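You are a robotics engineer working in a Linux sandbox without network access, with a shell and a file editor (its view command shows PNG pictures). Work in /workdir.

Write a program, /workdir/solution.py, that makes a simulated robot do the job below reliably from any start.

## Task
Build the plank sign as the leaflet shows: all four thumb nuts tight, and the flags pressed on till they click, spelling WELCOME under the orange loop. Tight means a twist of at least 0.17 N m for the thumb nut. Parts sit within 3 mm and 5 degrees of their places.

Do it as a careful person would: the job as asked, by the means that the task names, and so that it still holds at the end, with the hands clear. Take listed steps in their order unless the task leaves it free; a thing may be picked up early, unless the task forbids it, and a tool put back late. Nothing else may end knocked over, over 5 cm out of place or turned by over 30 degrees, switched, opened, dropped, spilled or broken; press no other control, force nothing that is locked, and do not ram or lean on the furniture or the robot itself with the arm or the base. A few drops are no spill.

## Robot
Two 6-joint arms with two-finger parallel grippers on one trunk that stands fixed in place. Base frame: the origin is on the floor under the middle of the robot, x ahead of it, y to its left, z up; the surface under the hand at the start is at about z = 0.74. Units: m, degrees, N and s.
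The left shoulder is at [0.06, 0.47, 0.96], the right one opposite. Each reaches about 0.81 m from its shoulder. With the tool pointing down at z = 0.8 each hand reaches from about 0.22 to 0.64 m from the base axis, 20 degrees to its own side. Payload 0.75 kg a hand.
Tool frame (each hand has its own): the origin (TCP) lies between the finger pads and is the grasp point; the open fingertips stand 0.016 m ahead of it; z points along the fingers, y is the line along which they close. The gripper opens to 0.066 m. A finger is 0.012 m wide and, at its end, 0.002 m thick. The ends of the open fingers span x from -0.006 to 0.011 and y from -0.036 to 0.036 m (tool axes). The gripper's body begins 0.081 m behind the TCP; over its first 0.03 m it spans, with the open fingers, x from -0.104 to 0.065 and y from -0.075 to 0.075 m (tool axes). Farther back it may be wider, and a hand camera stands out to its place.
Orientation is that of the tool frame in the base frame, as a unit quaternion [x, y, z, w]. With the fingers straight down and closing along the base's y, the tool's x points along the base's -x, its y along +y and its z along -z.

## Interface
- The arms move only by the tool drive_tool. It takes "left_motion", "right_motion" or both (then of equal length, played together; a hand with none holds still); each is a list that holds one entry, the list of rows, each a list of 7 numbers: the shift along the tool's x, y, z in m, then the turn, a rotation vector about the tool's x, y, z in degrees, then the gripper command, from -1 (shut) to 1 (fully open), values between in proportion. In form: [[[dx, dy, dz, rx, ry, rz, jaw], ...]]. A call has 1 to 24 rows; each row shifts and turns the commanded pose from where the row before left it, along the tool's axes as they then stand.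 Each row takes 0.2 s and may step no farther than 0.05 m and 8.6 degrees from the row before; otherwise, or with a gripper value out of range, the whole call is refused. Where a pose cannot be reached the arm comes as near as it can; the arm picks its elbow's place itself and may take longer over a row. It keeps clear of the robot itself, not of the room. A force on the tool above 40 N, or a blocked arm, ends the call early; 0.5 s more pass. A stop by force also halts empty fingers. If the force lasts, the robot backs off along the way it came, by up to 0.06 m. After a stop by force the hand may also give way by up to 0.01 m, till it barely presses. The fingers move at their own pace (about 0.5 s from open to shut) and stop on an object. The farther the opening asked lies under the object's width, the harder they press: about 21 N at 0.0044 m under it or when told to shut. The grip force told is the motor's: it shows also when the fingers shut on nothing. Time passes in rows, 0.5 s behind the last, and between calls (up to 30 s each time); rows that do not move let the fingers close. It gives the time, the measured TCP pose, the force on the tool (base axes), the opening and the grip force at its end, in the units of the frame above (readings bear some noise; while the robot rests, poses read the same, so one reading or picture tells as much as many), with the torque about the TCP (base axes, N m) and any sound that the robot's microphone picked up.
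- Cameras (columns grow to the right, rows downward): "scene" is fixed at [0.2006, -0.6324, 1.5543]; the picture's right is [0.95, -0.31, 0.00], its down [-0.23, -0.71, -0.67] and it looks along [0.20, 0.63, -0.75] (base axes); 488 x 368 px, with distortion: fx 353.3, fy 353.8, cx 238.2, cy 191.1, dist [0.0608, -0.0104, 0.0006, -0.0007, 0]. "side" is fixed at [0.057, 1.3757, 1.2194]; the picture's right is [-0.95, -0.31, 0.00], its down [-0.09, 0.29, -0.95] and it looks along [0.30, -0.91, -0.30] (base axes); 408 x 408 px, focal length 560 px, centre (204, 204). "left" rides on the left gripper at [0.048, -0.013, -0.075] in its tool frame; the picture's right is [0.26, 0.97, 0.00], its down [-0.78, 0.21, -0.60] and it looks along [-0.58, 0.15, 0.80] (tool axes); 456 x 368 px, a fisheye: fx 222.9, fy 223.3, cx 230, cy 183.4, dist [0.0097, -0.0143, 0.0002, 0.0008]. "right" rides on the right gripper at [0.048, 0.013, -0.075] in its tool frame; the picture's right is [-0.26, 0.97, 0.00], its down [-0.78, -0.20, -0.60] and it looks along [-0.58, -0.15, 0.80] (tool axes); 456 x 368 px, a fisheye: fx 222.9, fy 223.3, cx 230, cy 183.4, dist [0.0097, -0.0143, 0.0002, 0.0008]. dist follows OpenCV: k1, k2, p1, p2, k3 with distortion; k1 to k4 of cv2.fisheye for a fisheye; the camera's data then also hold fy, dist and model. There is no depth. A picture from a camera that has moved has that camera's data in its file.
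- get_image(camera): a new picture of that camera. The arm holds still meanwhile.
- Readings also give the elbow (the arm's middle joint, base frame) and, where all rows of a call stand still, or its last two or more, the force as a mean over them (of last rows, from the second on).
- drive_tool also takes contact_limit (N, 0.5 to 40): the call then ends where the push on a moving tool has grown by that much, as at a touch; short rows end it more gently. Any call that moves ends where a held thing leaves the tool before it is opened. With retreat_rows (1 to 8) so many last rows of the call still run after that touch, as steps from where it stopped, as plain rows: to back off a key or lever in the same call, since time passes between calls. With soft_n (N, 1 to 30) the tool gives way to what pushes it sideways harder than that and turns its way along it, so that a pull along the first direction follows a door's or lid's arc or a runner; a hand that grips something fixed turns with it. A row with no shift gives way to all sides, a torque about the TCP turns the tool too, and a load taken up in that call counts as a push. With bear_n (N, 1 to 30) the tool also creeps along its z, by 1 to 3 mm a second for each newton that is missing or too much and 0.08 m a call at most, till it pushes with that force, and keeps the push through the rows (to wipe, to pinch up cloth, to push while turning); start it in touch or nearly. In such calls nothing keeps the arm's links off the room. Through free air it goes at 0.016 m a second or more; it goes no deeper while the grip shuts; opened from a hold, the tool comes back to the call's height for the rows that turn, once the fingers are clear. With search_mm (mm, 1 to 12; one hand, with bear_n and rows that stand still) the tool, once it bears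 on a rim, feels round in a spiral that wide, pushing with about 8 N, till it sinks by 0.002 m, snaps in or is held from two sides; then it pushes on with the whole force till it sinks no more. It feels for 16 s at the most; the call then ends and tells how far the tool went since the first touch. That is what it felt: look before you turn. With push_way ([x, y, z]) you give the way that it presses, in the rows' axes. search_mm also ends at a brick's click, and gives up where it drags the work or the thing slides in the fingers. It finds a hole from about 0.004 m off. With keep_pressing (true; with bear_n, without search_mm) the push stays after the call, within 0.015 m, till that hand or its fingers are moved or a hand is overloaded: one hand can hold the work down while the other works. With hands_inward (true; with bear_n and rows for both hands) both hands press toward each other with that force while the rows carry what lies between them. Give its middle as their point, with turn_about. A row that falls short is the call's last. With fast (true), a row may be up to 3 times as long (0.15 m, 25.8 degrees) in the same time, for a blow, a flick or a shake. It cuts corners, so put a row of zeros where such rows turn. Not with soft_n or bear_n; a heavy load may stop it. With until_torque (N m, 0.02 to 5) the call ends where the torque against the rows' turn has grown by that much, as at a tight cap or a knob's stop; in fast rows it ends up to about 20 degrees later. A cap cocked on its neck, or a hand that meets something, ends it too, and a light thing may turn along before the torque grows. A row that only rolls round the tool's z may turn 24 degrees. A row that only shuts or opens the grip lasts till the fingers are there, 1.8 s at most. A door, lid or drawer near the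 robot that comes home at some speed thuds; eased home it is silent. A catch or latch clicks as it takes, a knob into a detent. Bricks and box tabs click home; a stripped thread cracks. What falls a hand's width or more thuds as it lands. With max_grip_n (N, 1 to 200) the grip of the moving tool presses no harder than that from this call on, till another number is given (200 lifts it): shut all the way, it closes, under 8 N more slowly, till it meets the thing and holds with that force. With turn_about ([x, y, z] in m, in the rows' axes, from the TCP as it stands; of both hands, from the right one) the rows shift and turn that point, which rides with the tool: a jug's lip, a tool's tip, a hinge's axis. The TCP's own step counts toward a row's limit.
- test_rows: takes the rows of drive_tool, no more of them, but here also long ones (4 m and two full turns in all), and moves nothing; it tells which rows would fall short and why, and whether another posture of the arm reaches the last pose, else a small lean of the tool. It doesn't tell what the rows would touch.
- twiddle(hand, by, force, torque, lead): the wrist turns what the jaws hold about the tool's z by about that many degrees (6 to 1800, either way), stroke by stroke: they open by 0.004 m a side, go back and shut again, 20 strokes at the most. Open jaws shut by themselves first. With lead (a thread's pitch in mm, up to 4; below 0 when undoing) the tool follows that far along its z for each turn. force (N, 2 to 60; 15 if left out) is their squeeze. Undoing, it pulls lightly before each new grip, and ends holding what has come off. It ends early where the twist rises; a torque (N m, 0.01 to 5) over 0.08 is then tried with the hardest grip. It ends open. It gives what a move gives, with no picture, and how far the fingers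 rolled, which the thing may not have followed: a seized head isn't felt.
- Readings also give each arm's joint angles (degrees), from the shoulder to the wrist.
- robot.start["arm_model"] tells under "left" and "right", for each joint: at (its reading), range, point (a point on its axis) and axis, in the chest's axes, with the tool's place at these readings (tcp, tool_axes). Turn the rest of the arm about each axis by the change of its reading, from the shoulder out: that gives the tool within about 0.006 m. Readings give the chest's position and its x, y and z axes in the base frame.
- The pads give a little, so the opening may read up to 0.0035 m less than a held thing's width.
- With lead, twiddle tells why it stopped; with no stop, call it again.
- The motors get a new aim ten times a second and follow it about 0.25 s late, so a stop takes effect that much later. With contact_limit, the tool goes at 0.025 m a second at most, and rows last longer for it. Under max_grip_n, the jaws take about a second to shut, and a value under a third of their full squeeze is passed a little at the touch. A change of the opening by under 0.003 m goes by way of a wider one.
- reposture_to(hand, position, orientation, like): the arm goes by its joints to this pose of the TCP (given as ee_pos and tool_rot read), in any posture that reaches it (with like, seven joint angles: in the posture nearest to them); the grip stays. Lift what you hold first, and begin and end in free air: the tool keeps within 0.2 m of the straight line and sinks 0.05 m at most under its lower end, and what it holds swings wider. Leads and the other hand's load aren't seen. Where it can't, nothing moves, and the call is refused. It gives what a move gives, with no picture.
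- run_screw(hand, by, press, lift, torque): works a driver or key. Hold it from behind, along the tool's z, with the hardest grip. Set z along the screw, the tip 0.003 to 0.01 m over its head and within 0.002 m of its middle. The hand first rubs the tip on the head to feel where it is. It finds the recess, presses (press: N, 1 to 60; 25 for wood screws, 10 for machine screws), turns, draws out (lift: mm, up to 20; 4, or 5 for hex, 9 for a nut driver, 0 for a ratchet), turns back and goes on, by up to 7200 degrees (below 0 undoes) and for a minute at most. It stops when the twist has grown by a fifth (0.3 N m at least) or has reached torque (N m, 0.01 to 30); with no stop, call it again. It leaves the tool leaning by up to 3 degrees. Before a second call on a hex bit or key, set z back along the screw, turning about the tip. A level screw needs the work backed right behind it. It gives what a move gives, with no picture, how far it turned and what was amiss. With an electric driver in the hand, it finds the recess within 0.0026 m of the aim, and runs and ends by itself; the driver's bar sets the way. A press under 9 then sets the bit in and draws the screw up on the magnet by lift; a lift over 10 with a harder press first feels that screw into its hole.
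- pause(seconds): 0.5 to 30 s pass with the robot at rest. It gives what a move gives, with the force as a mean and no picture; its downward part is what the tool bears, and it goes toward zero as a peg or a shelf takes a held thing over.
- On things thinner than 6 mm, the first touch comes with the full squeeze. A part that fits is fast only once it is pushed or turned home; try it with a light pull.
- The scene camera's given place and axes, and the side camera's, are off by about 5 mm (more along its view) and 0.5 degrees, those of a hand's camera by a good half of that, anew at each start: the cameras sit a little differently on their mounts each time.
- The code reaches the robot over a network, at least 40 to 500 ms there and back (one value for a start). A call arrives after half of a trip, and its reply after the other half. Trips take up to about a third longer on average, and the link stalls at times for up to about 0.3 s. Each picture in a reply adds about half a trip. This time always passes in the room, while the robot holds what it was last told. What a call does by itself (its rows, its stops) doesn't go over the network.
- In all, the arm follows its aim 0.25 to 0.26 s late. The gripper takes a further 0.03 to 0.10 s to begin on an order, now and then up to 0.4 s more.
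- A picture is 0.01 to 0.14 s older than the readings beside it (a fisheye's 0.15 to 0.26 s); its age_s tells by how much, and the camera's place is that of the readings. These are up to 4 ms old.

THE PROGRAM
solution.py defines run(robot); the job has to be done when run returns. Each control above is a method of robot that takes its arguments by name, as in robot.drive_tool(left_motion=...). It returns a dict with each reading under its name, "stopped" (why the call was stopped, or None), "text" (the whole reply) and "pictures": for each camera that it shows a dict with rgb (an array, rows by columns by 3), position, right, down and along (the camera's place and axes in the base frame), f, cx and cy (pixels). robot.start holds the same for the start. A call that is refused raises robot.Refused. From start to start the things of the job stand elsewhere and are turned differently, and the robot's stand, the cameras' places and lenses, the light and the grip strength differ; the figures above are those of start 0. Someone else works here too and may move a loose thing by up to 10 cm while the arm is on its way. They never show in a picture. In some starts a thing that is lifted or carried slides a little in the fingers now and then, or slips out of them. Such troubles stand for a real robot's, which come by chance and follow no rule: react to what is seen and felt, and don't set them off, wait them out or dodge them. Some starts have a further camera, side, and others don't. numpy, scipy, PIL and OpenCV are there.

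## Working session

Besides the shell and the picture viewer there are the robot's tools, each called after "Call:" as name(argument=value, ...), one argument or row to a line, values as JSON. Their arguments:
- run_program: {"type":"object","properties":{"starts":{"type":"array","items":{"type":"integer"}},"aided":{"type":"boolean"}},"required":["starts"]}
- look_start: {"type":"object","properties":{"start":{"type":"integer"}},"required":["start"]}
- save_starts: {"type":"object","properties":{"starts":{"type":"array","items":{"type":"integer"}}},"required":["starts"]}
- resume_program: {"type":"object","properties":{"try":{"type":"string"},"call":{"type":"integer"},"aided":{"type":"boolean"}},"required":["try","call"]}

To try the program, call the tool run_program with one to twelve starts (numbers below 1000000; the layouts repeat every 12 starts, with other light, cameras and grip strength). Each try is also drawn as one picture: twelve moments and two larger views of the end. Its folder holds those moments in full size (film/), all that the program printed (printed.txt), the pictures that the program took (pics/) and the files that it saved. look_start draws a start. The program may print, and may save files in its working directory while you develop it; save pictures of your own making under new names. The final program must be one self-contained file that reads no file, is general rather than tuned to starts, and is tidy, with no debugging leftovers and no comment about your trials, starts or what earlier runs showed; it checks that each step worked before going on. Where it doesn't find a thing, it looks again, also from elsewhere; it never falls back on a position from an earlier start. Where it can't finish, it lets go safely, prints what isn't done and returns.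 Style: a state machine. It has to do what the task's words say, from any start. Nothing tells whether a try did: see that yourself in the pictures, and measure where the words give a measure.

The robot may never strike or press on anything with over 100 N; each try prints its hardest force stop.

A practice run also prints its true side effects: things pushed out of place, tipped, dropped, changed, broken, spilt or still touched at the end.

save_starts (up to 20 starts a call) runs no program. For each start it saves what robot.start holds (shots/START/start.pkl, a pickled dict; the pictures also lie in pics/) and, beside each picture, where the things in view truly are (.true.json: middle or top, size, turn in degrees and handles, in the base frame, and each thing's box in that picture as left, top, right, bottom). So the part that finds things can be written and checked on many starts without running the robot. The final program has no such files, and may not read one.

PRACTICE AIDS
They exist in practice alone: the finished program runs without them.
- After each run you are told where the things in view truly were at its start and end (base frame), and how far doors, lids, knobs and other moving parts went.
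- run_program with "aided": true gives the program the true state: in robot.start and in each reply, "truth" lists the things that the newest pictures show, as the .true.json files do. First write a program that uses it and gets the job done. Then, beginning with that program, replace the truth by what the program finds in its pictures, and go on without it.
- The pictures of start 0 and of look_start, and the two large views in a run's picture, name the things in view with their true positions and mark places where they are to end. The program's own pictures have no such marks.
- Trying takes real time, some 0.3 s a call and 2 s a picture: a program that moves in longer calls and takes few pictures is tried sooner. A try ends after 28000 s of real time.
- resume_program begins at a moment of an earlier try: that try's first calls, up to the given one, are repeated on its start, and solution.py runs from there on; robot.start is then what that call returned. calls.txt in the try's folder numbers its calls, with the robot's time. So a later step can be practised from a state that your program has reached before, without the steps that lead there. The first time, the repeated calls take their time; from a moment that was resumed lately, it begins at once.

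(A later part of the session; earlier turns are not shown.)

```bash
cd /workdir; cat runs/044_start88/out.txt | cut -c1-260; echo; echo =========; cat runs/044_start81/out.txt | cut -c1-260 | sed -n 60,140p
```

```text
0 t=0 SURVEY
    bo m0.97 W m0.96 L m0.98 C m0.98 O m0.97 E m1.00 E m0.97 pu m0.97 gr m0.98 M m0.87 nu m1.00 st m0.93 nu m0.97 nu m0.98 st m0.97 bl m0.86 nu m0.90 cpu 64
44 t=74 CHOOSE
44 t=74 MAKE_WAY
44 t=74 FETCH C right tilt 0 open 16 cost 4.2 from [320.1 -91.8 752.2] to [394.5 -190.3 756.0] relay
  46 look C m0.98/54 mv[1.3 -0.9 -2.2 -0.0] err[-0.3 2.3 -2.0 0.0] F[1.4 1.9 3.6]
  48 look C m1.00/54 mv[0.3 0.2 0.2 -0.1] err[-0.0 2.5 -1.8 -0.1] F[-0.1 1.7 4.5]
      shut 31.5 of 32.0 F[-4.8 -6.0 2.0]
51 t=116 RELAY
54 t=124 CHOOSE
54 t=124 MAKE_WAY
54 t=124 FETCH nut right tilt 8 open 16 cost 4.5 from [365.5 0.5 752.9] to [314.5 -170.3 753.0] relay
  56 look nut m1.00/21 mv[1.7 -0.8 -2.1 -0.0] err[-0.8 2.8 -1.7 0.0] F[-5.1 -7.3 1.8]
  59 look nut m1.00/19 mv[-0.0 0.3 0.6 0.0] err[-0.8 3.0 -1.1 0.0] F[0.7 0.0 -6.5]
      shut 22.4 of 25.5 F[0.0 0.4 3.4]
64 t=144 RELAY
67 t=152 CHOOSE
67 t=152 MAKE_WAY
67 t=152 DRAG left tilt 0 of 2 [521.3 69.9 -100.4] -> [427.4 49.6 -62.0]
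  70 look board m0.91/191 mv[-0.6 -0.0 -1.4 -0.2] err[-4.3 5.0 -2.1 0.4] F[-13.9 7.0 1.5]
  72 look board m0.91/205 mv[0.7 -0.1 -0.9 0.1] err[-3.5 4.9 -3.0 0.6] F[2.6 -1.0 3.9]
      shut 4.9 of 6.0 F[3.8 -2.8 6.3]
  81 look board m0.77/169 mv[-3.2 -4.1 1.7 -2.4] err[-3.4 4.9 -1.0 0.0] F[0.1 -0.2 -7.0]
81 t=183 CHOOSE
81 t=183 MAKE_WAY
81 t=183 DRAG right tilt 0 of 1 [427.4 49.6 -62.0] -> [360.1 44.9 -90.2]
  84 look board m0.89/201 mv[1.8 0.3 -2.2 0.3] err[-1.6 5.2 -3.1 0.3] F[-12.5 -11.5 0.9]
  90 look board m0.94/199 mv[0.2 0.1 0.0 0.1] err[-1.5 5.3 -3.1 0.4] F[2.8 2.5 3.7]
      shut 4.9 of 6.0 F[-5.5 -5.3 4.7]
  101 look board m0.75/161 mv[-2.7 1.3 1.8 1.2] err[-2.2 2.5 -2.0 0.9] F[0.2 -0.3 -6.8]
101 t=220 CHOOSE
101 t=220 FETCH purple plank left tilt 0 open 16 cost 0.2 from [490.4 358.9 762.9] to [405.3 44.8 759.8] mount
  104 look purple m1.00/139 mv[3.1 0.1 -1.0 -0.1] err[-3.6 5.9 -2.0 0.0] F[-11.0 3.2 2.0]
  106 look purple m1.00/135 mv[-0.3 0.1 0.2 -0.0] err[-3.8 6.0 -1.9 0.0] F[-9.7 3.2 3.4]
      shut 39.5 of 41.0 F[-3.3 0.7 5.1]
108 t=233 PRESENT
present: practice drop in row 19 of 23
110 t=240 RECOVER
116 t=250 SURVEY
    bo m0.88 O m0.97 E m1.00 W m0.97 C m0.96 L m0.99 E m0.99 M m0.89 gr m0.97 pu m0.98 st m0.96 nu m0.99 nu m1.00 st m0.98 nu m0.94 bl m0.87 nu m0.88 cpu 58
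157 t=321 CHOOSE
157 t=321 VERIFY
  161 look board m0.77/117 mv[3.7 -14.3 7.1 -1.5] err[0.2 -10.7 7.0 -0.7] F[-9.7 9.6 2.0] || purple m0.70/146 err[-0.6 -5.0 -12.0 1.0] trueoff[0.6 3.5 12.0 -1.0] tilt 4
  162 look board m0.92/106 mv[-3.6 8.0 -6.2 0.4] err[-3.4 -2.7 0.9 -0.2] F[-9.7 9.6 2.0] || purple m0.91/150 err[2.4 -1.3 -3.1 0.8] trueoff[0.6 3.5 12.0 -1.0] tilt 4
verify: the purple plank is not in its place
162 t=360 RECOVER
165 t=368 SURVEY
    bo m0.90 W m0.98 O m0.95 E m0.96 C m0.97 L m0.98 E m0.98 gr m0.97 M m0.87 pu m0.98 st m0.96 nu m0.98 nu m0.98 st m0.97 bl m0.88 nu m0.95 nu m0.87 cpu 49
206 t=438 CHOOSE
206 t=438 VERIFY
  210 look board m0.81/117 mv[3.3 -10.0 6.6 -0.8] err[-0.1 -6.7 6.5 0.1] F[-10.3 11.1 2.0] || purple m0.68/147 err[-0.6 -5.1 -12.0 1.0] trueoff[0.6 3.5 12.0 -1.0] tilt 4
  211 look board m0.94/107 mv[-3.4 4.0 -5.7 -0.3] err[-3.5 -2.7 0.7 -0.2] F[-10.3 11.1 2.0] || purple m0.92/150 err[2.0 -1.3 -3.2 0.8] trueoff[0.6 3.5 12.0 -1.0] tilt 4
verify: the purple plank is not in its place
211 t=478 RECOVER
214 t=486 SURVEY
    bo m0.87 E m0.99 O m0.95 C m0.98 L m0.98 W m0.94 gr m0.98 M m0.89 pu m0.98 E m0.89 st m0.97 nu m1.00 nu m1.00 bl m0.88 st m0.97 nu m0.93 nu m0.73 cpu 49
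255 t=556 CHOOSE
255 t=556 VERIFY
  259 look board m0.78/118 mv[3.5 -14.7 7.2 -1.5] err[-0.0 -11.1 7.1 -0.6] F[-7.3 8.3 1.7] || purple m0.70/146 err[-0.6 -5.1 -12.0 1.0] trueoff[0.6 3.5 12.0 -1.0] tilt 4
  260 look board m0.89/107 mv[-3.0 6.7 -5.4 0.3] err[-3.0 -4.3 1.7 -0.3] F[-7.3 8.3 1.7] || purple m0.91/148 err[1.9 -2.0 -4.1 0.9] trueoff[0.6 3.5 12.0 -1.0] tilt 4
260 t=596 PUSH
270 t=613 VERIFY
  273 look board m0.76/117 mv[3.4 -7.5 5.3 -0.3] err[0.4 -11.8 7.0 -0.6] F[-9.4 12.2 1.2] || purple m0.71/146 err[-0.7 -4.7 -12.0 1.0] trueoff[0.6 3.5 12.0 -1.0] tilt 4
  274 look board m0.93/106 mv[-4.0 9.4 -6.5 0.4] err[-3.7 -2.4 0.5 -0.2] F[-9.4 12.2 1.2] || purple m0.90/150 err[0.3 -0.5 -2.9 0.8] trueoff[0.6 3.5 12.0 -1.0] tilt 4
verify: the purple plank is not in its place
274 t=617 RECOVER
277 t=624 SURVEY
    bo m0.87 E m1.00 W m0.96 O m0.94 E m1.00 L m0.98 M m0.91 gr m0.98 C m0.96 pu m0.98 st m0.99 nu m0.99 nu m0.98 bl m0.90 st m0.97 nu m0.93 nu m0.80 cpu 47
318 t=695 CHOOSE
318 t=695 FETCH purple plank left tilt 8 open 16 cost 1.2 from [407.8 44.5 772.7] to [403.9 45.8 761.8] mount
  321 look purple m0.99/156 mv[-1.0 4.0 -0.5 -0.0] err[-4.2 7.5 -1.8 0.6] tilt 4 F[-10.0 11.7 0.5]
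  323 look purple m1.00/148 mv[-0.2 0.1 0.5 -0.1] err[-4.3 7.7 -1.3 0.5] tilt 4 F[1.2 -1.7 4.0]
      shut 39.5 of 41.0 F[6.6 -6.1 0.3]
328 t=743 PRESENT
  332 look board m0.97/165 mv[-1.1 2.0 -0.6 0.1] err[-4.7 5.5 -0.7 1.0] F[-0.2 0.6 3.3] || purple m0.99/193 err[-1.6 0.6 0.1 -0.9] trueoff[2.6 -0.5 45.0 0.0] tilt 1
      gaps [1.0 -2.1 45.5] [1.1 2.5 44.8] hand [0.0 0.2 0.7 -0.5 -4.4 0.7] w39.5
332 t=750 THREAD
  335 look board m0.91/153 mv[-0.6 1.1 -0.9 -0.0] err[-5.3 6.6 -1.6 1.0] F[-9.5 10.0 2.4] || purple m0.99/198 err[0.2 0.4 1.1 -0.3] trueoff[0.6 0.5 32.0 0.0] tilt 2
      gaps [0.8 0.2 28.8] [0.9 1.6 37.4] hand [0.2 0.2 0.7 -0.7 -4.5 0.6] w39.5
  343 look board m0.88/149 mv[-0.5 0.5 -0.7 -0.1] err[-5.8 7.2 -2.3 0.9] F[12.3 -14.1 -6.3] || purple m1.00/199 err[0.3 1.3 1.5 0.1] trueoff[0.6 0.5 31.0 0.0] tilt 2
      gaps [0.9 2.0 29.0] [1.0 1.7 36.1] hand [-0.3 0.2 0.7 -0.6 -4.3 0.6] w39.5
  348 look board m0.89/150 mv[-0.4 0.3 -0.3 0.0] err[-6.2 7.4 -2.5 0.9] F[1.2 -0.4 2.4] || purple m1.00/198 err[-0.2 1.6 1.7 0.1] trueoff[0.6 -0.5 30.0 0.0] tilt 2
      gaps [0.4 1.3 27.7] [0.5 0.9 35.6] hand [-0.2 0.2 0.7 -0.6 -4.3 0.6] w39.5
  355 look board m0.91/150 mv[0.1 0.1 -0.3 -0.0] err[-6.1 7.5 -2.8 0.9] F[-1.9 1.7 -6.8] || purple m0.99/199 err[0.0 1.2 2.2 -0.7] trueoff[0.6 0.5 29.0 1.0] tilt 2
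      gaps [0.6 2.3 28.5] [0.6 1.0 33.9] hand [-0.3 0.2 0.6 -0.4 -3.7 0.5] w39.5
  361 look board m0.95/149 mv[0.1 -0.3 -0.0 -0.0] err[-6.0 7.2 -2.9 0.9] F[3.4 -1.4 2.8] || purple m1.00/198 err[-0.2 1.9 2.2 0.0] trueoff[-0.4 -0.5 28.0 0.0] tilt 2
      gaps [-0.6 1.6 26.5] [-0.5 1.3 33.9] hand [0.1 0.2 0.7 -0.3 -3.7 0.6] w39.5
      wiggle 10 left -0.9 F[-5.9 5.6 0.7]
  373 look board m0.87/136 mv[-1.3 2.5 -0.5 0.6] err[-6.3 8.0 -3.3 0.5] F[-5.9 5.6 0.7] || purple m0.98/188 err[-0.0 1.2 2.8 0.1] trueoff[-0.0 -0.5 9.0 -0.0] tilt 3
      gaps [-0.2 1.0 5.3] [0.1 0.3 18.2] hand [-0.6 0.2 0.2 0.4 -5.7 0.0] w39.5
373 t=832 RELEASE
374 t=834 VERIFY
  378 look board m0.93/170 mv[1.0 -1.8 2.0 0.0] err[-5.3 6.2 -1.4 0.5] F[-9.7 10.4 0.6] || purple m0.98/221 err[0.5 0.8 0.0 0.0] trueoff[-1.0 -0.5 0.0 -0.0] tilt 0
done: purple plank
378 t=838 CHOOSE

=========
  234 look board m0.87/144 mv[0.0 -0.3 -0.1 -0.1] err[0.4 6.2 -1.5 0.4] F[2.4 -3.0 3.4] || purple m0.99/181 err[-0.7 0.3 0.1 0.1] trueoff[1.0 -0.5 32.0 0.0] tilt 2
      gaps [0.3 -0.4 36.4] [0.2 -0.0 27.8] hand [-0.0 0.4 0.5 0.6 1.8 0.1] w39.8
      wiggle 10 left -0.7 F[0.7 -0.5 2.2]
  246 look board m0.81/151 mv[-3.6 2.5 0.1 0.5] err[-0.3 7.1 -1.4 -0.1] F[0.7 -0.5 2.2] || purple m0.95/186 err[0.2 0.5 -0.5 0.1] trueoff[0.4 1.5 8.0 0.0] tilt 1
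      gaps [0.6 1.9 10.2] [0.5 2.1 4.7] hand [0.1 0.4 4.3 -0.6 1.3 -0.1] w39.8
246 t=509 RELEASE
247 t=510 VERIFY
  251 look board m0.80/172 mv[0.8 -2.0 0.2 -0.2] err[0.6 5.2 -1.2 -0.3] F[11.1 -13.6 -4.8] || purple m0.98/213 err[-0.2 0.0 -0.0 -0.1] trueoff[0.4 0.5 0.0 0.0] tilt 0
done: purple plank
251 t=514 CHOOSE
251 t=514 FETCH black plank left tilt 0 open 16 cost 5.0 from [448.7 474.9 764.5] to [392.9 193.2 768.7] relay
  254 look black  m0.93/199 mv[1.2 0.2 -0.7 -0.1] err[1.2 3.0 -0.5 -0.1] F[-9.7 -0.1 1.0]
  256 look black  m0.94/192 mv[-0.1 -0.1 0.0 0.0] err[1.1 2.9 -0.4 -0.1] F[2.8 -0.5 5.3]
      shut 39.8 of 41.0 F[0.7 -0.3 -1.0]
262 t=533 RELAY
265 t=542 CHOOSE
265 t=542 FETCH black plank left tilt 0 open 16 cost 0.4 from [392.9 193.2 768.7] to [352.1 92.7 760.8] mount
  268 look black  m0.91/201 mv[-4.1 -0.5 0.9 0.3] err[0.3 1.9 -0.7 0.0] F[5.4 -4.3 -4.3]
  271 look black  m0.93/191 mv[0.2 -0.5 -0.3 0.0] err[0.5 1.4 -1.0 0.0] F[1.6 -0.1 3.7]
      shut 39.8 of 41.0 F[-7.0 5.9 3.2]
273 t=557 PRESENT
  279 look board m0.92/154 mv[-0.1 -1.4 0.4 0.3] err[0.4 2.8 -0.9 0.0] F[2.1 -2.3 3.7] || black  m0.95/247 err[-0.9 0.2 -0.2 -0.5] trueoff[-2.9 -0.6 42.3 0.0] tilt 2
      gaps [-3.7 0.7 46.3] [-3.9 -1.5 37.9] hand [1.0 0.4 5.7 1.1 -2.1 0.1] w39.8
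279 t=572 THREAD
  282 look board m0.91/144 mv[0.5 -0.1 -0.5 -0.0] err[1.0 2.6 -1.4 0.0] F[-7.2 9.7 2.2] || black  m0.96/252 err[-0.4 -0.9 0.8 -0.3] trueoff[1.1 -1.7 23.3 0.0] tilt 2
      gaps [0.7 -1.9 27.4] [0.7 -3.3 20.9] hand [1.6 0.3 5.4 1.0 -2.3 0.2] w39.8
  285 look board m0.94/143 mv[-0.2 0.2 0.1 -0.0] err[0.8 2.8 -1.3 -0.0] F[-8.1 8.4 2.6] || black  m0.93/256 err[-0.0 -0.2 1.1 -0.1] trueoff[0.1 -0.7 20.3 0.0] tilt 2
      gaps [0.2 -0.7 25.0] [0.1 -1.0 17.9] hand [1.8 0.2 5.2 1.1 -2.3 0.2] w39.8
   >288  | stopped in row 22 (left hand): the held thing left the tool; the commanded pose is now the measured 
thread: stopped in row 22 (left hand): the held thing left the tool; the commanded pose is now the measured one
288 t=593 RECOVER
295 t=605 SURVEY
    bo m0.81 pu m0.95 E m1.00 C m0.98 E m0.99 M m0.96 L m0.97 O m0.91 W m0.91 gr m0.98 bl m0.93 st m0.98 st m0.95 nu m1.00 nu m0.94 nu m0.91 nu m0.92 cpu 37
336 t=665 CHOOSE
336 t=665 VERIFY
  340 look board m0.90/115 mv[-1.8 2.6 -3.0 -0.5] err[-0.4 4.6 -2.9 -0.3] F[-7.2 8.5 2.0] || black  m0.58/210 err[-0.4 -0.1 -7.3 0.5] trueoff[0.1 -1.5 7.3 -1.0] tilt 3
  341 look board m0.90/113 mv[0.9 0.1 1.0 0.4] err[0.5 4.6 -1.9 0.0] F[-7.2 8.5 2.0] || black  m0.89/207 err[0.7 -0.9 -1.3 -0.6] trueoff[0.1 -1.5 7.3 -1.0] tilt 3
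341 t=703 PUSH
348 t=714 VERIFY
  351 look board m0.91/115 mv[-0.6 -0.5 -0.9 -0.4] err[-0.1 4.2 -2.8 -0.3] F[8.9 -10.4 -5.3] || black  m0.61/207 err[-0.4 0.1 -7.3 0.5] trueoff[0.1 -1.5 7.3 -1.0] tilt 3
  352 look board m0.87/113 mv[0.8 -0.1 0.8 0.4] err[0.7 4.0 -2.0 0.0] F[8.9 -10.4 -5.3] || black  m0.88/206 err[1.2 -0.7 -1.4 -0.5] trueoff[0.1 -1.5 7.3 -1.0] tilt 3
352 t=717 PUSH
364 t=732 VERIFY
  367 look board m0.89/116 mv[-0.8 -0.4 -0.9 -0.4] err[-0.2 3.6 -2.9 -0.4] F[8.7 -9.3 -5.8] || black  m0.64/207 err[-0.2 0.2 -7.3 0.5] trueoff[0.1 -1.5 7.3 -1.0] tilt 3
  368 look board m0.91/115 mv[0.8 0.4 0.8 0.4] err[0.6 4.0 -2.1 0.1] F[8.7 -9.3 -5.8] || black  m0.88/205 err[0.8 -0.6 -1.5 -0.4] trueoff[0.1 -1.5 7.3 -1.0] tilt 3
368 t=736 PUSH
376 t=746 VERIFY
  379 look board m0.90/115 mv[-0.2 -0.2 -0.3 -0.4] err[0.4 3.8 -2.4 -0.3] F[6.5 -7.5 -5.6] || black  m0.60/207 err[-0.3 0.4 -7.3 0.6] trueoff[0.1 -1.5 7.3 -1.0] tilt 3
  380 look board m0.91/113 mv[0.6 0.0 0.8 0.3] err[1.0 3.8 -1.6 0.0] F[6.5 -7.5 -5.6] || black  m0.90/206 err[1.0 -0.3 -1.4 -0.3] trueoff[0.1 -1.5 7.3 -1.0] tilt 3
380 t=750 PUSH
push: the black plank does not go home
380 t=750 RECOVER
383 t=757 SURVEY
    bo m0.77 pu m0.95 E m0.99 M m0.98 E m0.99 C m0.98 L m0.98 O m0.93 W m0.93 gr m0.98 bl m0.92 st m0.96 st m0.96 nu m1.00 nu m0.95 nu m0.93 nu m0.92 cpu 36
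424 t=817 CHOOSE
424 t=817 VERIFY
  428 look board m0.84/114 mv[-1.3 1.6 -2.7 -0.4] err[0.2 3.4 -2.7 -0.3] F[-8.0 8.8 1.8] || black  m0.65/209 err[-0.3 0.5 -7.3 0.5] trueoff[0.1 -1.5 7.3 -1.0] tilt 3
  429 look board m0.87/113 mv[0.6 0.9 0.5 0.4] err[0.8 4.4 -2.3 0.1] F[-8.0 8.8 1.8] || black  m0.94/207 err[0.9 -0.2 -1.2 -0.2] trueoff[0.1 -1.5 7.3 -1.0] tilt 3
429 t=855 PUSH
436 t=865 VERIFY
```

```bash
cd /workdir; cat src/scene.py src/plan.py src/shapes.py src/head.txt
```

```text
TRAY_FLOOR, TRAY_RIM, RAILS = TABLE + 4 * MM, TABLE + 12 * MM, TABLE + 16 * MM
RACK_WIDTH, BACK = 0.245, 0.69
TRUNK_FRONT, TRUNK_TOP = 0.14, 0.89
LONG = (PLANK, ARROW, STRAP)
LEAST_SCORE = {PLANK: 0.9, ARROW: 0.95, STRAP: 0.7, NUT: 0.6, FLAG: 1.1}
LEAST_MATCH = {PLANK: 0.6, ARROW: 0.6, STRAP: 0.6, NUT: 0.35, FLAG: 0.6}
POSTS = {PLANK: STUD_HEIGHT, ARROW: DOWEL_HEIGHT, STRAP: 14 * MM, NUT: 9 * MM, FLAG: PEG_HEIGHT}
EXACT, UNSURE, LEANING = (10, 10, 0.3, 0.1, 0.1, 8), (10, 10, 4, 5, 5, 8), (10, 10, 10, 1, 2, 5)
HALF_TURN = flat(0, 0, 0, 180)


class Scene:
    """What is known of the table: the board, the parts on it, the loose parts, the tray and the rack."""

    def __init__(self):
        self.board = self.tray = self.rack = self.front = None
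        self.mounted, self.loose = [], []

    @property
    def things(self):
        return [self.board] + self.mounted + self.loose

    def floor(self, places):
        """The height at which a small part rests at these places."""
        height = np.where(self.tray.distance(places) < 0, TRAY_FLOOR, TABLE)
        for thing in [self.board] + [part for part in self.mounted if part.shape in LONG]:
            height = np.where(thing.distance(places) < 1 * MM, np.maximum(height, thing.T[2, 3]), height)
        return height

    def clearance(self, points, part):
        """How far points of a hand that takes this part stay from all else; a gap below them counts for more."""
        above = points[..., 2] + 4 * MM
        room = np.maximum(np.abs(self.tray.distance(points) + 3 * MM) - 3 * MM, above - TRAY_RIM)
        room = np.minimum(room, np.maximum(BACK + 0.5 * (above - TABLE) - points[..., 0], TABLE + 0.05 - above))
        room = np.minimum(room, np.maximum(points[..., 0] - TRUNK_FRONT, points[..., 2] - TRUNK_TOP))
        low, high = points.reshape(-1, 3).min(0), points.reshape(-1, 3).max(0)
        hanger = Thing('loop', HANGER, flat(0, 0, HANGER.height - BOARD.height), self.board)
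        for thing in self.things + [hanger] + [self.rack] * (part.shape not in LONG):
            T = thing.T
            if thing is part or np.linalg.norm((T[:3, 3] - T[:3, 3].clip(low, high))[:2]) > thing.shape.radius + 0.02:
                continue
            local = apply(inv(T), points)
            room = np.minimum(room, np.maximum(thing.shape.distance(local), local[..., 2] + 4 * MM))
            for x, y, height, _ in thing.shape.posts:
                aside = np.hypot(local[..., 0] - x, local[..., 1] - y) - POST
                room = np.minimum(room, np.maximum(aside, local[..., 2] + 4 * MM - height))
        return room

    def find(self, views, names):
        """Looks for the board, the tray and the named parts in pictures of the whole table."""
        high, low = Mosaic(views, RAILS + 6 * MM), Mosaic(views, TABLE + 13 * MM)
        places, self.loose = Mosaic.grid.places, []
        if self.mounted:
            first = self.mounted[0]
            T = high.painted(first.name, first.shape, high.seen)[0][1]
            turned = np.cos(heading(T) - heading(first.T)) < 0
            T = (T @ HALF_TURN if turned else T) @ inv(first.local)
            self.board.lay(high.slide(T, [part for part in self.mounted if part.shape in LONG]))

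        def free(long):
            taken = self.loose + [part for part in self.mounted if long or part.shape not in LONG]
            off_parts = [part.distance(places) > -2 * MM * (part.shape in LONG) for part in taken]
            return np.all([low.seen, places[..., 0] < BACK + 0.03] + off_parts, 0)

        def note(name, found, spread):
            for score, T in found:
                if score > LEAST_SCORE[SHAPES[name]]:
                    self.loose.append(Thing(name, SHAPES[name], T))
                    self.loose[-1].score = score
                    self.loose[-1].expect(T, spread(self.loose[-1]))

        for name in dict.fromkeys(name for name in names if SHAPES[name] in LONG):
            allowed = np.all([high.seen] + [part.distance(places) > 0 for part in self.mounted if part.name == name], 0)
            note(name, high.painted(name, SHAPES[name], allowed, names.count(name) + 1), lambda part: LEANING)
        if not self.mounted:
            as_before = self.board is not None and self.board.distance(places) < 0
            self.board = Thing('board', BOARD, level(low.boards(free(True) | as_before)[0][1], TABLE + BOARD.height))
        self.board.expect(level(self.board.T, TABLE + BOARD.height), EXACT)
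        self.tray = Thing('tray', TRAY, level(low.painted('tray', TRAY, free(True))[0][1], TRAY_RIM))
        self.tray.expect(self.tray.T, (10, 10, 1, 0.1, 0.1, 5))
        relief = Mosaic(views, self.floor(places) + FLAG.height)
        letters = [name for name in names if SHAPES[name] is FLAG]
        for letter, found in zip(letters, relief.flags(letters, free(False)) if letters else []):
            note(letter, [found], self.doubt)
        no_hole = [np.linalg.norm(places - part.T[:2, 3], axis=2) > 0.01 for part in self.mounted if part.shape is STRAP]
        nuts = relief.nuts(np.all([free(False)] + no_hole, 0), names.count('nut') + 2) if 'nut' in names else []
        note('nut', [(score, raised(T, NUT.height - FLAG.height)) for score, T in nuts], self.doubt)

    def doubt(self, part):
        """How well a small part's height is known: well where all of it lies on the table or in the tray."""
        sure = np.ptp(self.floor(part.corners)) < 1 * MM and self.board.distance(part.corners).min() > 0
        return (EXACT if sure else UNSURE)[:5] + (0.01 if part.shape is NUT else 8,)

    def sift(self, names):
        """Keeps of each kind of part as many as are needed, and only those whose edges were seen."""
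        kept = []
        for part in sorted(self.loose, key=lambda part: -part.match - 0.5 * part.score):
            needed = sum(other.name == part.name for other in kept) < names.count(part.name)
            if needed and part.match > LEAST_MATCH[part.shape]:
                part.lay(part.local)
                kept.append(part)
        self.loose = kept
        self.tray.lay(level(self.tray.T, TRAY_RIM))
        if not self.rack:
            self.rack = self.rack_under([part for part in kept if part.shape in LONG and part.T[2, 3] > RAILS])
            self.front = min(thing.corners[:, 0].min() for thing in kept + [self.tray, self.rack])

    @staticmethod
    def rack_under(parts):
        if not parts:
            raise Trouble('the rack is not to be seen')
        frame = level(max(parts, key=lambda part: part.shape.radius).T, RAILS + 8 * MM)
        corners = apply(inv(frame), np.vstack([part.corners for part in parts]))[:, :2]
        (length, width), middle = np.ptp(corners, axis=0), (corners.min(0) + corners.max(0)) / 2
        shape = Shape(box(length / MM + 10, (width + 2 * max(RACK_WIDTH - width, 0.015)) / MM), 24 * MM)
        return Thing('rack', shape, frame @ flat(*middle, 0))

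    def is_threaded(self, part, seat):
        """Whether a part that was found loose lies on the posts of this seat."""
        off = difference(inv(self.board.T) @ part.T, seat)
        turn, leeway = {NUT: 0, PLANK: 2, STRAP: 2}.get(part.shape, 1), 8 * MM if part.shape is NUT else 4 * MM
        return np.linalg.norm(off[:2]) < leeway and off[2] < POSTS[part.shape] - 1 * MM and abs(wrapped(turn * off[5])) < 6 * DEG

    def mount(self, part, seat, spread):
        part.parent, part.mounted = self.board, True
        part.expect(seat, spread)
        self.loose.remove(part)
        self.mounted.append(part)
from collections import namedtuple

PAD, HOVER = 3.5 * MM, 0.045
TILTS = (0, 8, -8, 16, -16, 24, -24, 31, -31, 37, 43, 48)
FINGER_POINTS = np.vstack([FINGER_HULLS[0][:4] + share * (FINGER_HULLS[0][[4, 6, 5, 7]] - FINGER_HULLS[0][:4])
                           for share in (-0.015, 0.12, 0.3, 0.6, 1)])
BODY_POINTS = np.array([(x, y, z) for x, z in ((-125, -105), (-104, -81), (65, -81)) for y in (-75, -37, 0, 37, 75)]
                       + [(60, y, -66) for y in (-28, 0, 28)]) * MM
RELAY_COST = 4.0

Grasp = namedtuple('Grasp', 'T width opening depth')
Transfer = namedtuple('Transfer', 'cost arm part grasp place purpose')
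MOUNT, RELAY, TURN_OVER, TOPPLE = range(4)


def hand_points(width, opening):
    finger = np.vstack([FINGER_POINTS + [0, opening / 2, 0], FINGER_POINTS[:4] + [0, width / 2, 0]])
    return np.vstack([finger, finger * [1, -1, 1], BODY_POINTS])


def fingertips_at(point, yaw, tilt, pad=PAD):
    return down(point, yaw, tilt) @ pose(None, (-pad, 0, -TIP))


class Grasps:
    """The ways to take a shape from above, as poses of the tool in its frame, and what speaks against each."""

    def __init__(self, shape, yaws, depth, mounting_yaws, mounting_tilt, pad=PAD):
        self.all, taking, mounting = [], [], []
        for yaw in yaws:
            square = 45 * round(yaw / 45)
            closing = flat(0, 0, 0, square)[:2, 1]
            extent, span = shape.outline @ closing, np.ptp(shape.outline @ flat(0, 0, 0, yaw)[:2, 1])
            middle = closing * (extent.max() + extent.min()) / 2
            for room, deep, cost in ((16 * MM, depth, 0), (9 * MM, depth, 1.5), (12 * MM, min(depth, 4 * MM), 6)):
                for tilt in TILTS:
                    T = fingertips_at(lift(middle, 5 * MM * abs(np.sin(tilt * DEG)) - deep), yaw, tilt,
                                      PAD if tilt else pad)
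                    self.all.append(Grasp(T, np.ptp(extent), min(span + room, OPENING), deep))
                    taking.append(cost + (tilt / 20) ** 2 + 15 * (yaw != square))
                    fit = yaw in mounting_yaws and abs(tilt) <= mounting_tilt and deep == depth
                    mounting.append((tilt / 10) ** 2 if fit else np.inf)
        self.taking, self.mounting = np.array(taking), np.array(mounting)
        self.T = np.array([grasp.T for grasp in self.all])
        self.points = np.array([apply(grasp.T, hand_points(grasp.width, grasp.opening)) for grasp in self.all])


AROUND = range(0, 360, 45)
GRASPS = {PLANK: Grasps(PLANK, (0, 180), 5 * MM, (0, 180), 16), ARROW: Grasps(ARROW, (0, 180), 5 * MM, (0, 180), 16),
          STRAP: Grasps(STRAP, (0, 180), 4.3 * MM, (0, 180), 16), NUT: Grasps(NUT, AROUND, 9 * MM, AROUND, 0, 0.5 * MM),
          FLAG: Grasps(FLAG, (0, 90, 180, 270, 68, 112, 248, 292), 8 * MM, (0, 180), 16)}
ALIKE_TURNS = {PLANK: (0, 180), ARROW: (0,), STRAP: (0, 180), NUT: AROUND, FLAG: (0,)}
DROPS = {PLANK: 7.5 * MM, ARROW: 7.5 * MM, STRAP: 3 * MM, NUT: 6 * MM, FLAG: 0}


class Planner:
    """Chooses the hand and the grasp for a part, and where to lay it down on the way if no one grasp will do."""

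    def __init__(self, scene, arms):
        self.scene, self.arms, self.failures = scene, arms, []

    def effort(self, arm, part, T, wanted, farthest=REACH + 2 * MM):
        """The cost of each wanted grasp on a part at this pose: infinite where it is out of reach or has no room.

        A pose of the hand at which a step has failed before costs more.
        """
        grasps = GRASPS[part.shape]
        tools = T @ grasps.T
        cost = np.maximum(arm.strain(tools, farthest), arm.strain(raised(tools, HOVER), farthest))
        cost[~np.isfinite(wanted)] = np.inf
        usable = np.isfinite(cost)
        for failed in (T for other, T in self.failures if other is arm):
            apart = np.abs(tools - failed)
            cost += 4 * ((apart[:, :2, 3].max(1) < 0.02) & (apart[:, :3, :3].max((1, 2)) < 0.1))
        if usable.any():
            room = self.scene.clearance(apply(T, grasps.points[usable]), part).min(1)
            cost[usable] += np.where(room > -2 * MM, (np.maximum(5 * MM - room, 0) / (1.5 * MM)) ** 2, np.inf)
        return cost

    def taking(self, arm, part, T):
        costs = GRASPS[part.shape].taking
        return costs + self.effort(arm, part, stance(T), costs, FARTHEST - 5 * MM)

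    def mounting(self, arm, part, seat):
        """For each grasp the cost of mounting the part with it, and the pose that the part then has on the board."""
        grasps, board = GRASPS[part.shape], level(self.scene.board.T)
        seats, costs = [seat @ flat(0, 0, 0, turn) for turn in ALIKE_TURNS[part.shape]], []
        for turned in seats:
            T = raised(board @ turned, DROPS[part.shape])
            cost = grasps.mounting + self.effort(arm, part, T, grasps.mounting)
            to_camera = (T @ grasps.T)[:, :3, 0]
            if part.shape in (PLANK, ARROW):
                costs.append(np.where(to_camera[:, 1] * arm.outward < 0, cost, np.inf))
            elif part.shape is NUT and (T - board)[1, 3] * arm.outward < 0:
                costs.append(cost + np.inf)
            else:
                costs.append(cost + 0.7 * (1 + to_camera @ unit(T[:3, 3] - board[:3, 3])))
        return np.min(costs, axis=0), [seats[k] for k in np.argmin(costs, axis=0)]

    @staticmethod
    def best(transfers):
        """The cheapest transfer for which the arm has the postures."""
        for transfer in sorted(transfers, key=lambda transfer: transfer.cost):
            cost, arm, part, grasp, place, _ = transfer
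            if np.isfinite(cost) and all(arm.posture(raised(T, height) @ grasp.T) is not None
                                         for T in (stance(part.T), place) for height in (0, HOVER)):
                return transfer

    def on_seat(self, part, seat):
        """The hand and the grasp with which to go on with a part that lies on its seat already."""
        options = []
        for arm in self.arms:
            costs, seats = self.mounting(arm, part, seat)
            place = self.scene.board.T @ seats[costs.argmin()]
            options.append(Transfer(costs.min(), arm, part, GRASPS[part.shape].all[costs.argmin()], place, MOUNT))
        return min(options, key=lambda transfer: transfer.cost)

    def to_seat(self, parts, seat):
        """The next transfer that brings one of these parts to its seat."""
        direct, mounting = [], {arm: self.mounting(arm, parts[0], seat) for arm in self.arms}
        if not any(np.isfinite(costs).any() for costs, _ in mounting.values()):
            return None
        for part in parts:
            for arm, (costs, seats) in mounting.items():
                direct += [Transfer(cost, arm, part, grasp, self.scene.board.T @ turned, MOUNT) for cost, grasp, turned
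                           in zip(costs + self.taking(arm, part, part.T), GRASPS[part.shape].all, seats)]
        direct = self.best(direct)
        if direct and direct.cost < RELAY_COST + 2:
            return direct

        def onward(part, T):
            rest = min((costs + GRASPS[part.shape].taking + self.effort(arm, part, T, costs)).min()
                       for arm, (costs, _) in mounting.items())
            return min(rest, 30 + 30 * np.hypot(T[0, 3] - 0.33, T[1, 3]))

        part = min(parts, key=lambda part: min(self.taking(arm, part, part.T).min() for arm in self.arms))
        return self.best(filter(None, (direct, self.aside(part, onward))))

    def turning(self, nut):
        """The transfer that swings a nut over where it lies, or one that lays it where there is room for that."""
        def swings(arm, T):
            return self.effort(arm, nut, level(T), GRASPS[NUT].taking).reshape(len(AROUND), -1).max(1)

        transfers = [self.aside(nut, lambda _, T: min(swings(arm, T).min() for arm in self.arms))]
        for arm in self.arms:
            for cost, yaw in zip(swings(arm, nut.T), AROUND):
                T = fingertips_at(UP * (4.3 * MM - NUT.height), yaw, min(TILTS))
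                grasp = Grasp(T, 2 * NUT.radius, 0.044, 12 * MM)
                transfers.append(Transfer(cost, arm, nut, grasp, level(nut.T), TURN_OVER))
        return self.best(filter(None, transfers))

    def toppling(self, nut):
        """Where to begin a stroke across a nut, higher than it is when it lies flat; chance helps to pick the direction."""
        transfers, over = [], flat(*nut.T[:2, 3], self.scene.floor(nut.T[:3, 3]) + 2 * NUT.height)
        for way in lift(ring(0.026, 8)):
            ends = [pose(None, share * way) @ over for share in (1, -0.5)]
            for arm in self.arms:
                costs = sum(self.taking(arm, nut, T) for T in ends) / 2 + 5 * np.random.rand()
                transfers.append(Transfer(costs.min(), arm, nut, GRASPS[NUT].all[costs.argmin()], ends[0], TOPPLE))
        return self.best(transfers)

    def spots(self, part, shunned):
        """Free poses for a part: on the table, in the tray and on the outer planks of the sign."""
        scene, shape = self.scene, part.shape
        places = Grid((scene.front, scene.tray.corners[:, 1].min()), (0.58, scene.rack.T[1, 3]), 0.02).places
        bearing = [other for other in scene.mounted if other.shape is PLANK]
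        places = np.vstack([places.reshape(-1, 2)]
                           + [apply(plank.T, lift(np.outer(np.arange(-5, 6), (0.02, 0))))[:, :2] for plank in bearing])
        poses = np.array([flat(*place, z + shape.height, heading(scene.board.T) / DEG + yaw)
                          for place, z in zip(places, scene.floor(places)) for yaw in AROUND])
        outline = np.vstack([shape.outline + share * shape.sides for share in np.arange(0, 1, 0.02 / shape.lengths.max())])
        rim, core = (lift(points) @ poses[:, :3, :3].transpose(0, 2, 1) + poses[:, None, :3, 3]
                     for points in (np.r_[outline, outline * [1, 0]], np.clip(0.8 * shape.outline, -0.016, 0.016)))
        free = (np.ptp(scene.floor(core), axis=1) < 1 * MM) & (core[..., 0].min(1) > scene.front + 8 * MM)
        free &= rim[..., 0].max(1) < BACK - 0.04
        free &= scene.clearance(rim - UP * (shape.height - 6 * MM), part).min(1) > 7 * MM
        free &= (scene.rack.distance(rim).min(1) > 0.01) & (np.linalg.norm((poses - part.T)[:, :2, 3], axis=1) > 0.01)
        on_plank = np.any([plank.distance(poses[:, :3, 3]) < -0.019 for plank in bearing] + [free & False], axis=0)
        free &= on_plank | (scene.board.distance(rim).min(1) > 0.015)
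        for thing in shunned:
            free &= thing.distance(rim).min(1) > 0.035
        return poses[free]

    def aside(self, part, onward=None, shunned=()):
        """A transfer to a free spot; onward gives what the rest of the way costs from a pose."""
        grasps, poses, transfers = GRASPS[part.shape], self.spots(part, shunned), []
        if not len(poses):
            return None
        places = poses[:, :2, 3]
        near_part = np.linalg.norm(places - part.T[:2, 3], axis=1)
        shared = np.max([np.linalg.norm(places - arm.shoulder[:2], axis=1) for arm in self.arms], axis=0)
        handy = np.min([np.linalg.norm(places - arm.shoulder[:2], axis=1) for arm in self.arms], axis=0)
        chosen = np.r_[np.argsort(near_part + 3 * np.abs(handy - handy.clip(0.32, 0.5)))[:100], np.argsort(shared)[:200]]
        taking = {arm: self.taking(arm, part, part.T) for arm in self.arms}
        for k in np.unique(chosen):
            T, rest = poses[k], None
            for arm, costs in taking.items():
                costs = costs + self.effort(arm, part, T, np.where(costs < costs.min() + 8, 0, np.inf))
                if np.isfinite(costs).any():
                    rest = rest or RELAY_COST + 2 * near_part[k] + (
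                        onward(part, T) if onward else min(self.taking(other, part, T).min() for other in self.arms))
                    transfers.append(Transfer(costs.min() + rest, arm, part, grasps.all[costs.argmin()], T, RELAY))
        return self.best(transfers)
TABLE = 0.740
END, ROW, PEG_PITCH = 143 * MM, 42 * MM, 36 * MM
HOLE, POST, COLLAR = 3.5 * MM, 3.0 * MM, 5 * MM
STUD_HEIGHT, DOWEL_HEIGHT, PEG_HEIGHT = 22 * MM, 13 * MM, 8 * MM


def box(length, width):
    return np.array([[-1, -1], [1, -1], [1, 1], [-1, 1]]) * [length / 2, width / 2] * MM


def ring(radius, count):
    turn = np.arange(count) * 2 * np.pi / count
    return radius * np.c_[np.cos(turn), np.sin(turn)]


class Shape:
    """A convex prism whose top face is z = 0, with holes in it and posts (x, y, height, tip radius) on it."""

    def __init__(self, outline, height, holes=(), posts=(), hole_radius=HOLE, wall=None):
        self.outline, self.height, self.wall = np.array(outline, float), height, wall or height
        self.holes, self.posts, self.hole_radius = holes, posts, hole_radius
        self.sides = np.roll(self.outline, -1, 0) - self.outline
        self.lengths = np.linalg.norm(self.sides, axis=1)
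        self.normals = np.c_[self.sides[:, 1], -self.sides[:, 0]] / self.lengths[:, None]
        self.offsets = (self.normals * self.outline).sum(1)
        self.radius = np.linalg.norm(self.outline, axis=1).max()

    def distance(self, points):
        return (np.asarray(points)[..., :2] @ self.normals.T - self.offsets).max(-1)

    def hides(self, eye, points, margin):
        normals = np.vstack([np.c_[self.normals, np.zeros(len(self.normals))], UP, -UP])
        room = np.r_[self.offsets + margin, -0.7 * MM, self.height] - normals @ eye
        rate = (points - eye) @ normals.T
        t = room / np.where(np.abs(rate) < 1e-12, 1e-12, rate)
        return np.where(rate < 0, t, 0).max(1) < np.where(rate >= 0, t, 1).min(1).clip(max=1)


STUDS = [(x, y) for x in (-END, END) for y in (-ROW, ROW)]
PLANK_HOLES = [(-END, 0), (END, 0)]
BOARD = Shape(box(310, 120), 14 * MM, posts=[(x, y, STUD_HEIGHT, 2.5 * MM) for x, y in STUDS]
              + [(x, 0, DOWEL_HEIGHT, 2 * MM) for x in (-END, END)])
PLANK = Shape(box(314, 41), 8 * MM, PLANK_HOLES)
ARROW = Shape(np.array([[-157, -20.5], [157, -20.5], [174, 0], [157, 20.5], [-157, 20.5]]) * MM, 8 * MM, PLANK_HOLES,
              [(k * PEG_PITCH, 0, PEG_HEIGHT, 1.5 * MM) for k in range(-3, 4)])
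STRAP = Shape(box(120, 20), 5 * MM, [(-ROW, 0), (0, 0), (ROW, 0)])
NUT = Shape(ring(12.75 * MM, 16), 13 * MM, [(0, 0)], hole_radius=3.1 * MM, wall=8 * MM)
FLAG = Shape(np.array([[-16, 20], [-16, -14], [0, -26], [16, -14], [16, 20]]) * MM, 12 * MM)
TRAY = Shape(box(310, 228), 4 * MM)
LOOP = ring(1.0, 24)[:13] * [51 * MM, 39 * MM] + [0, 60 * MM]
HANGER = Shape(LOOP * 1.03, 9 * MM)

SHAPES = {'purple plank': PLANK, 'black plank': ARROW, 'green plank': PLANK, 'strap': STRAP, 'nut': NUT,
          **dict.fromkeys('WELCOM', FLAG)}
LEAFLET = ([(name, flat(0, y, 8 * MM)) for name, y in (('purple plank', ROW), ('black plank', 0), ('green plank', -ROW))]
           + [('strap', flat(x, 0, 13 * MM, 90)) for x in (-END, END)]
           + [('nut', flat(x, y, 26 * MM)) for x, y in STUDS]
           + [(letter, flat((k - 3) * PEG_PITCH, 0, 20 * MM)) for k, letter in enumerate('WELCOME')])
"""Builds the plank sign: three planks, two straps, four thumb nuts and the flags that spell WELCOME.

The hands' cameras survey the table, which also calibrates the arms. The board is drawn to where both hands reach it.
Each part is then taken up, handed on by way of a free spot if need be, and worked onto its posts under the camera.
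Lengths are in metres and angles in radians, but spreads and leeways are written in millimetres and degrees.
"""
```

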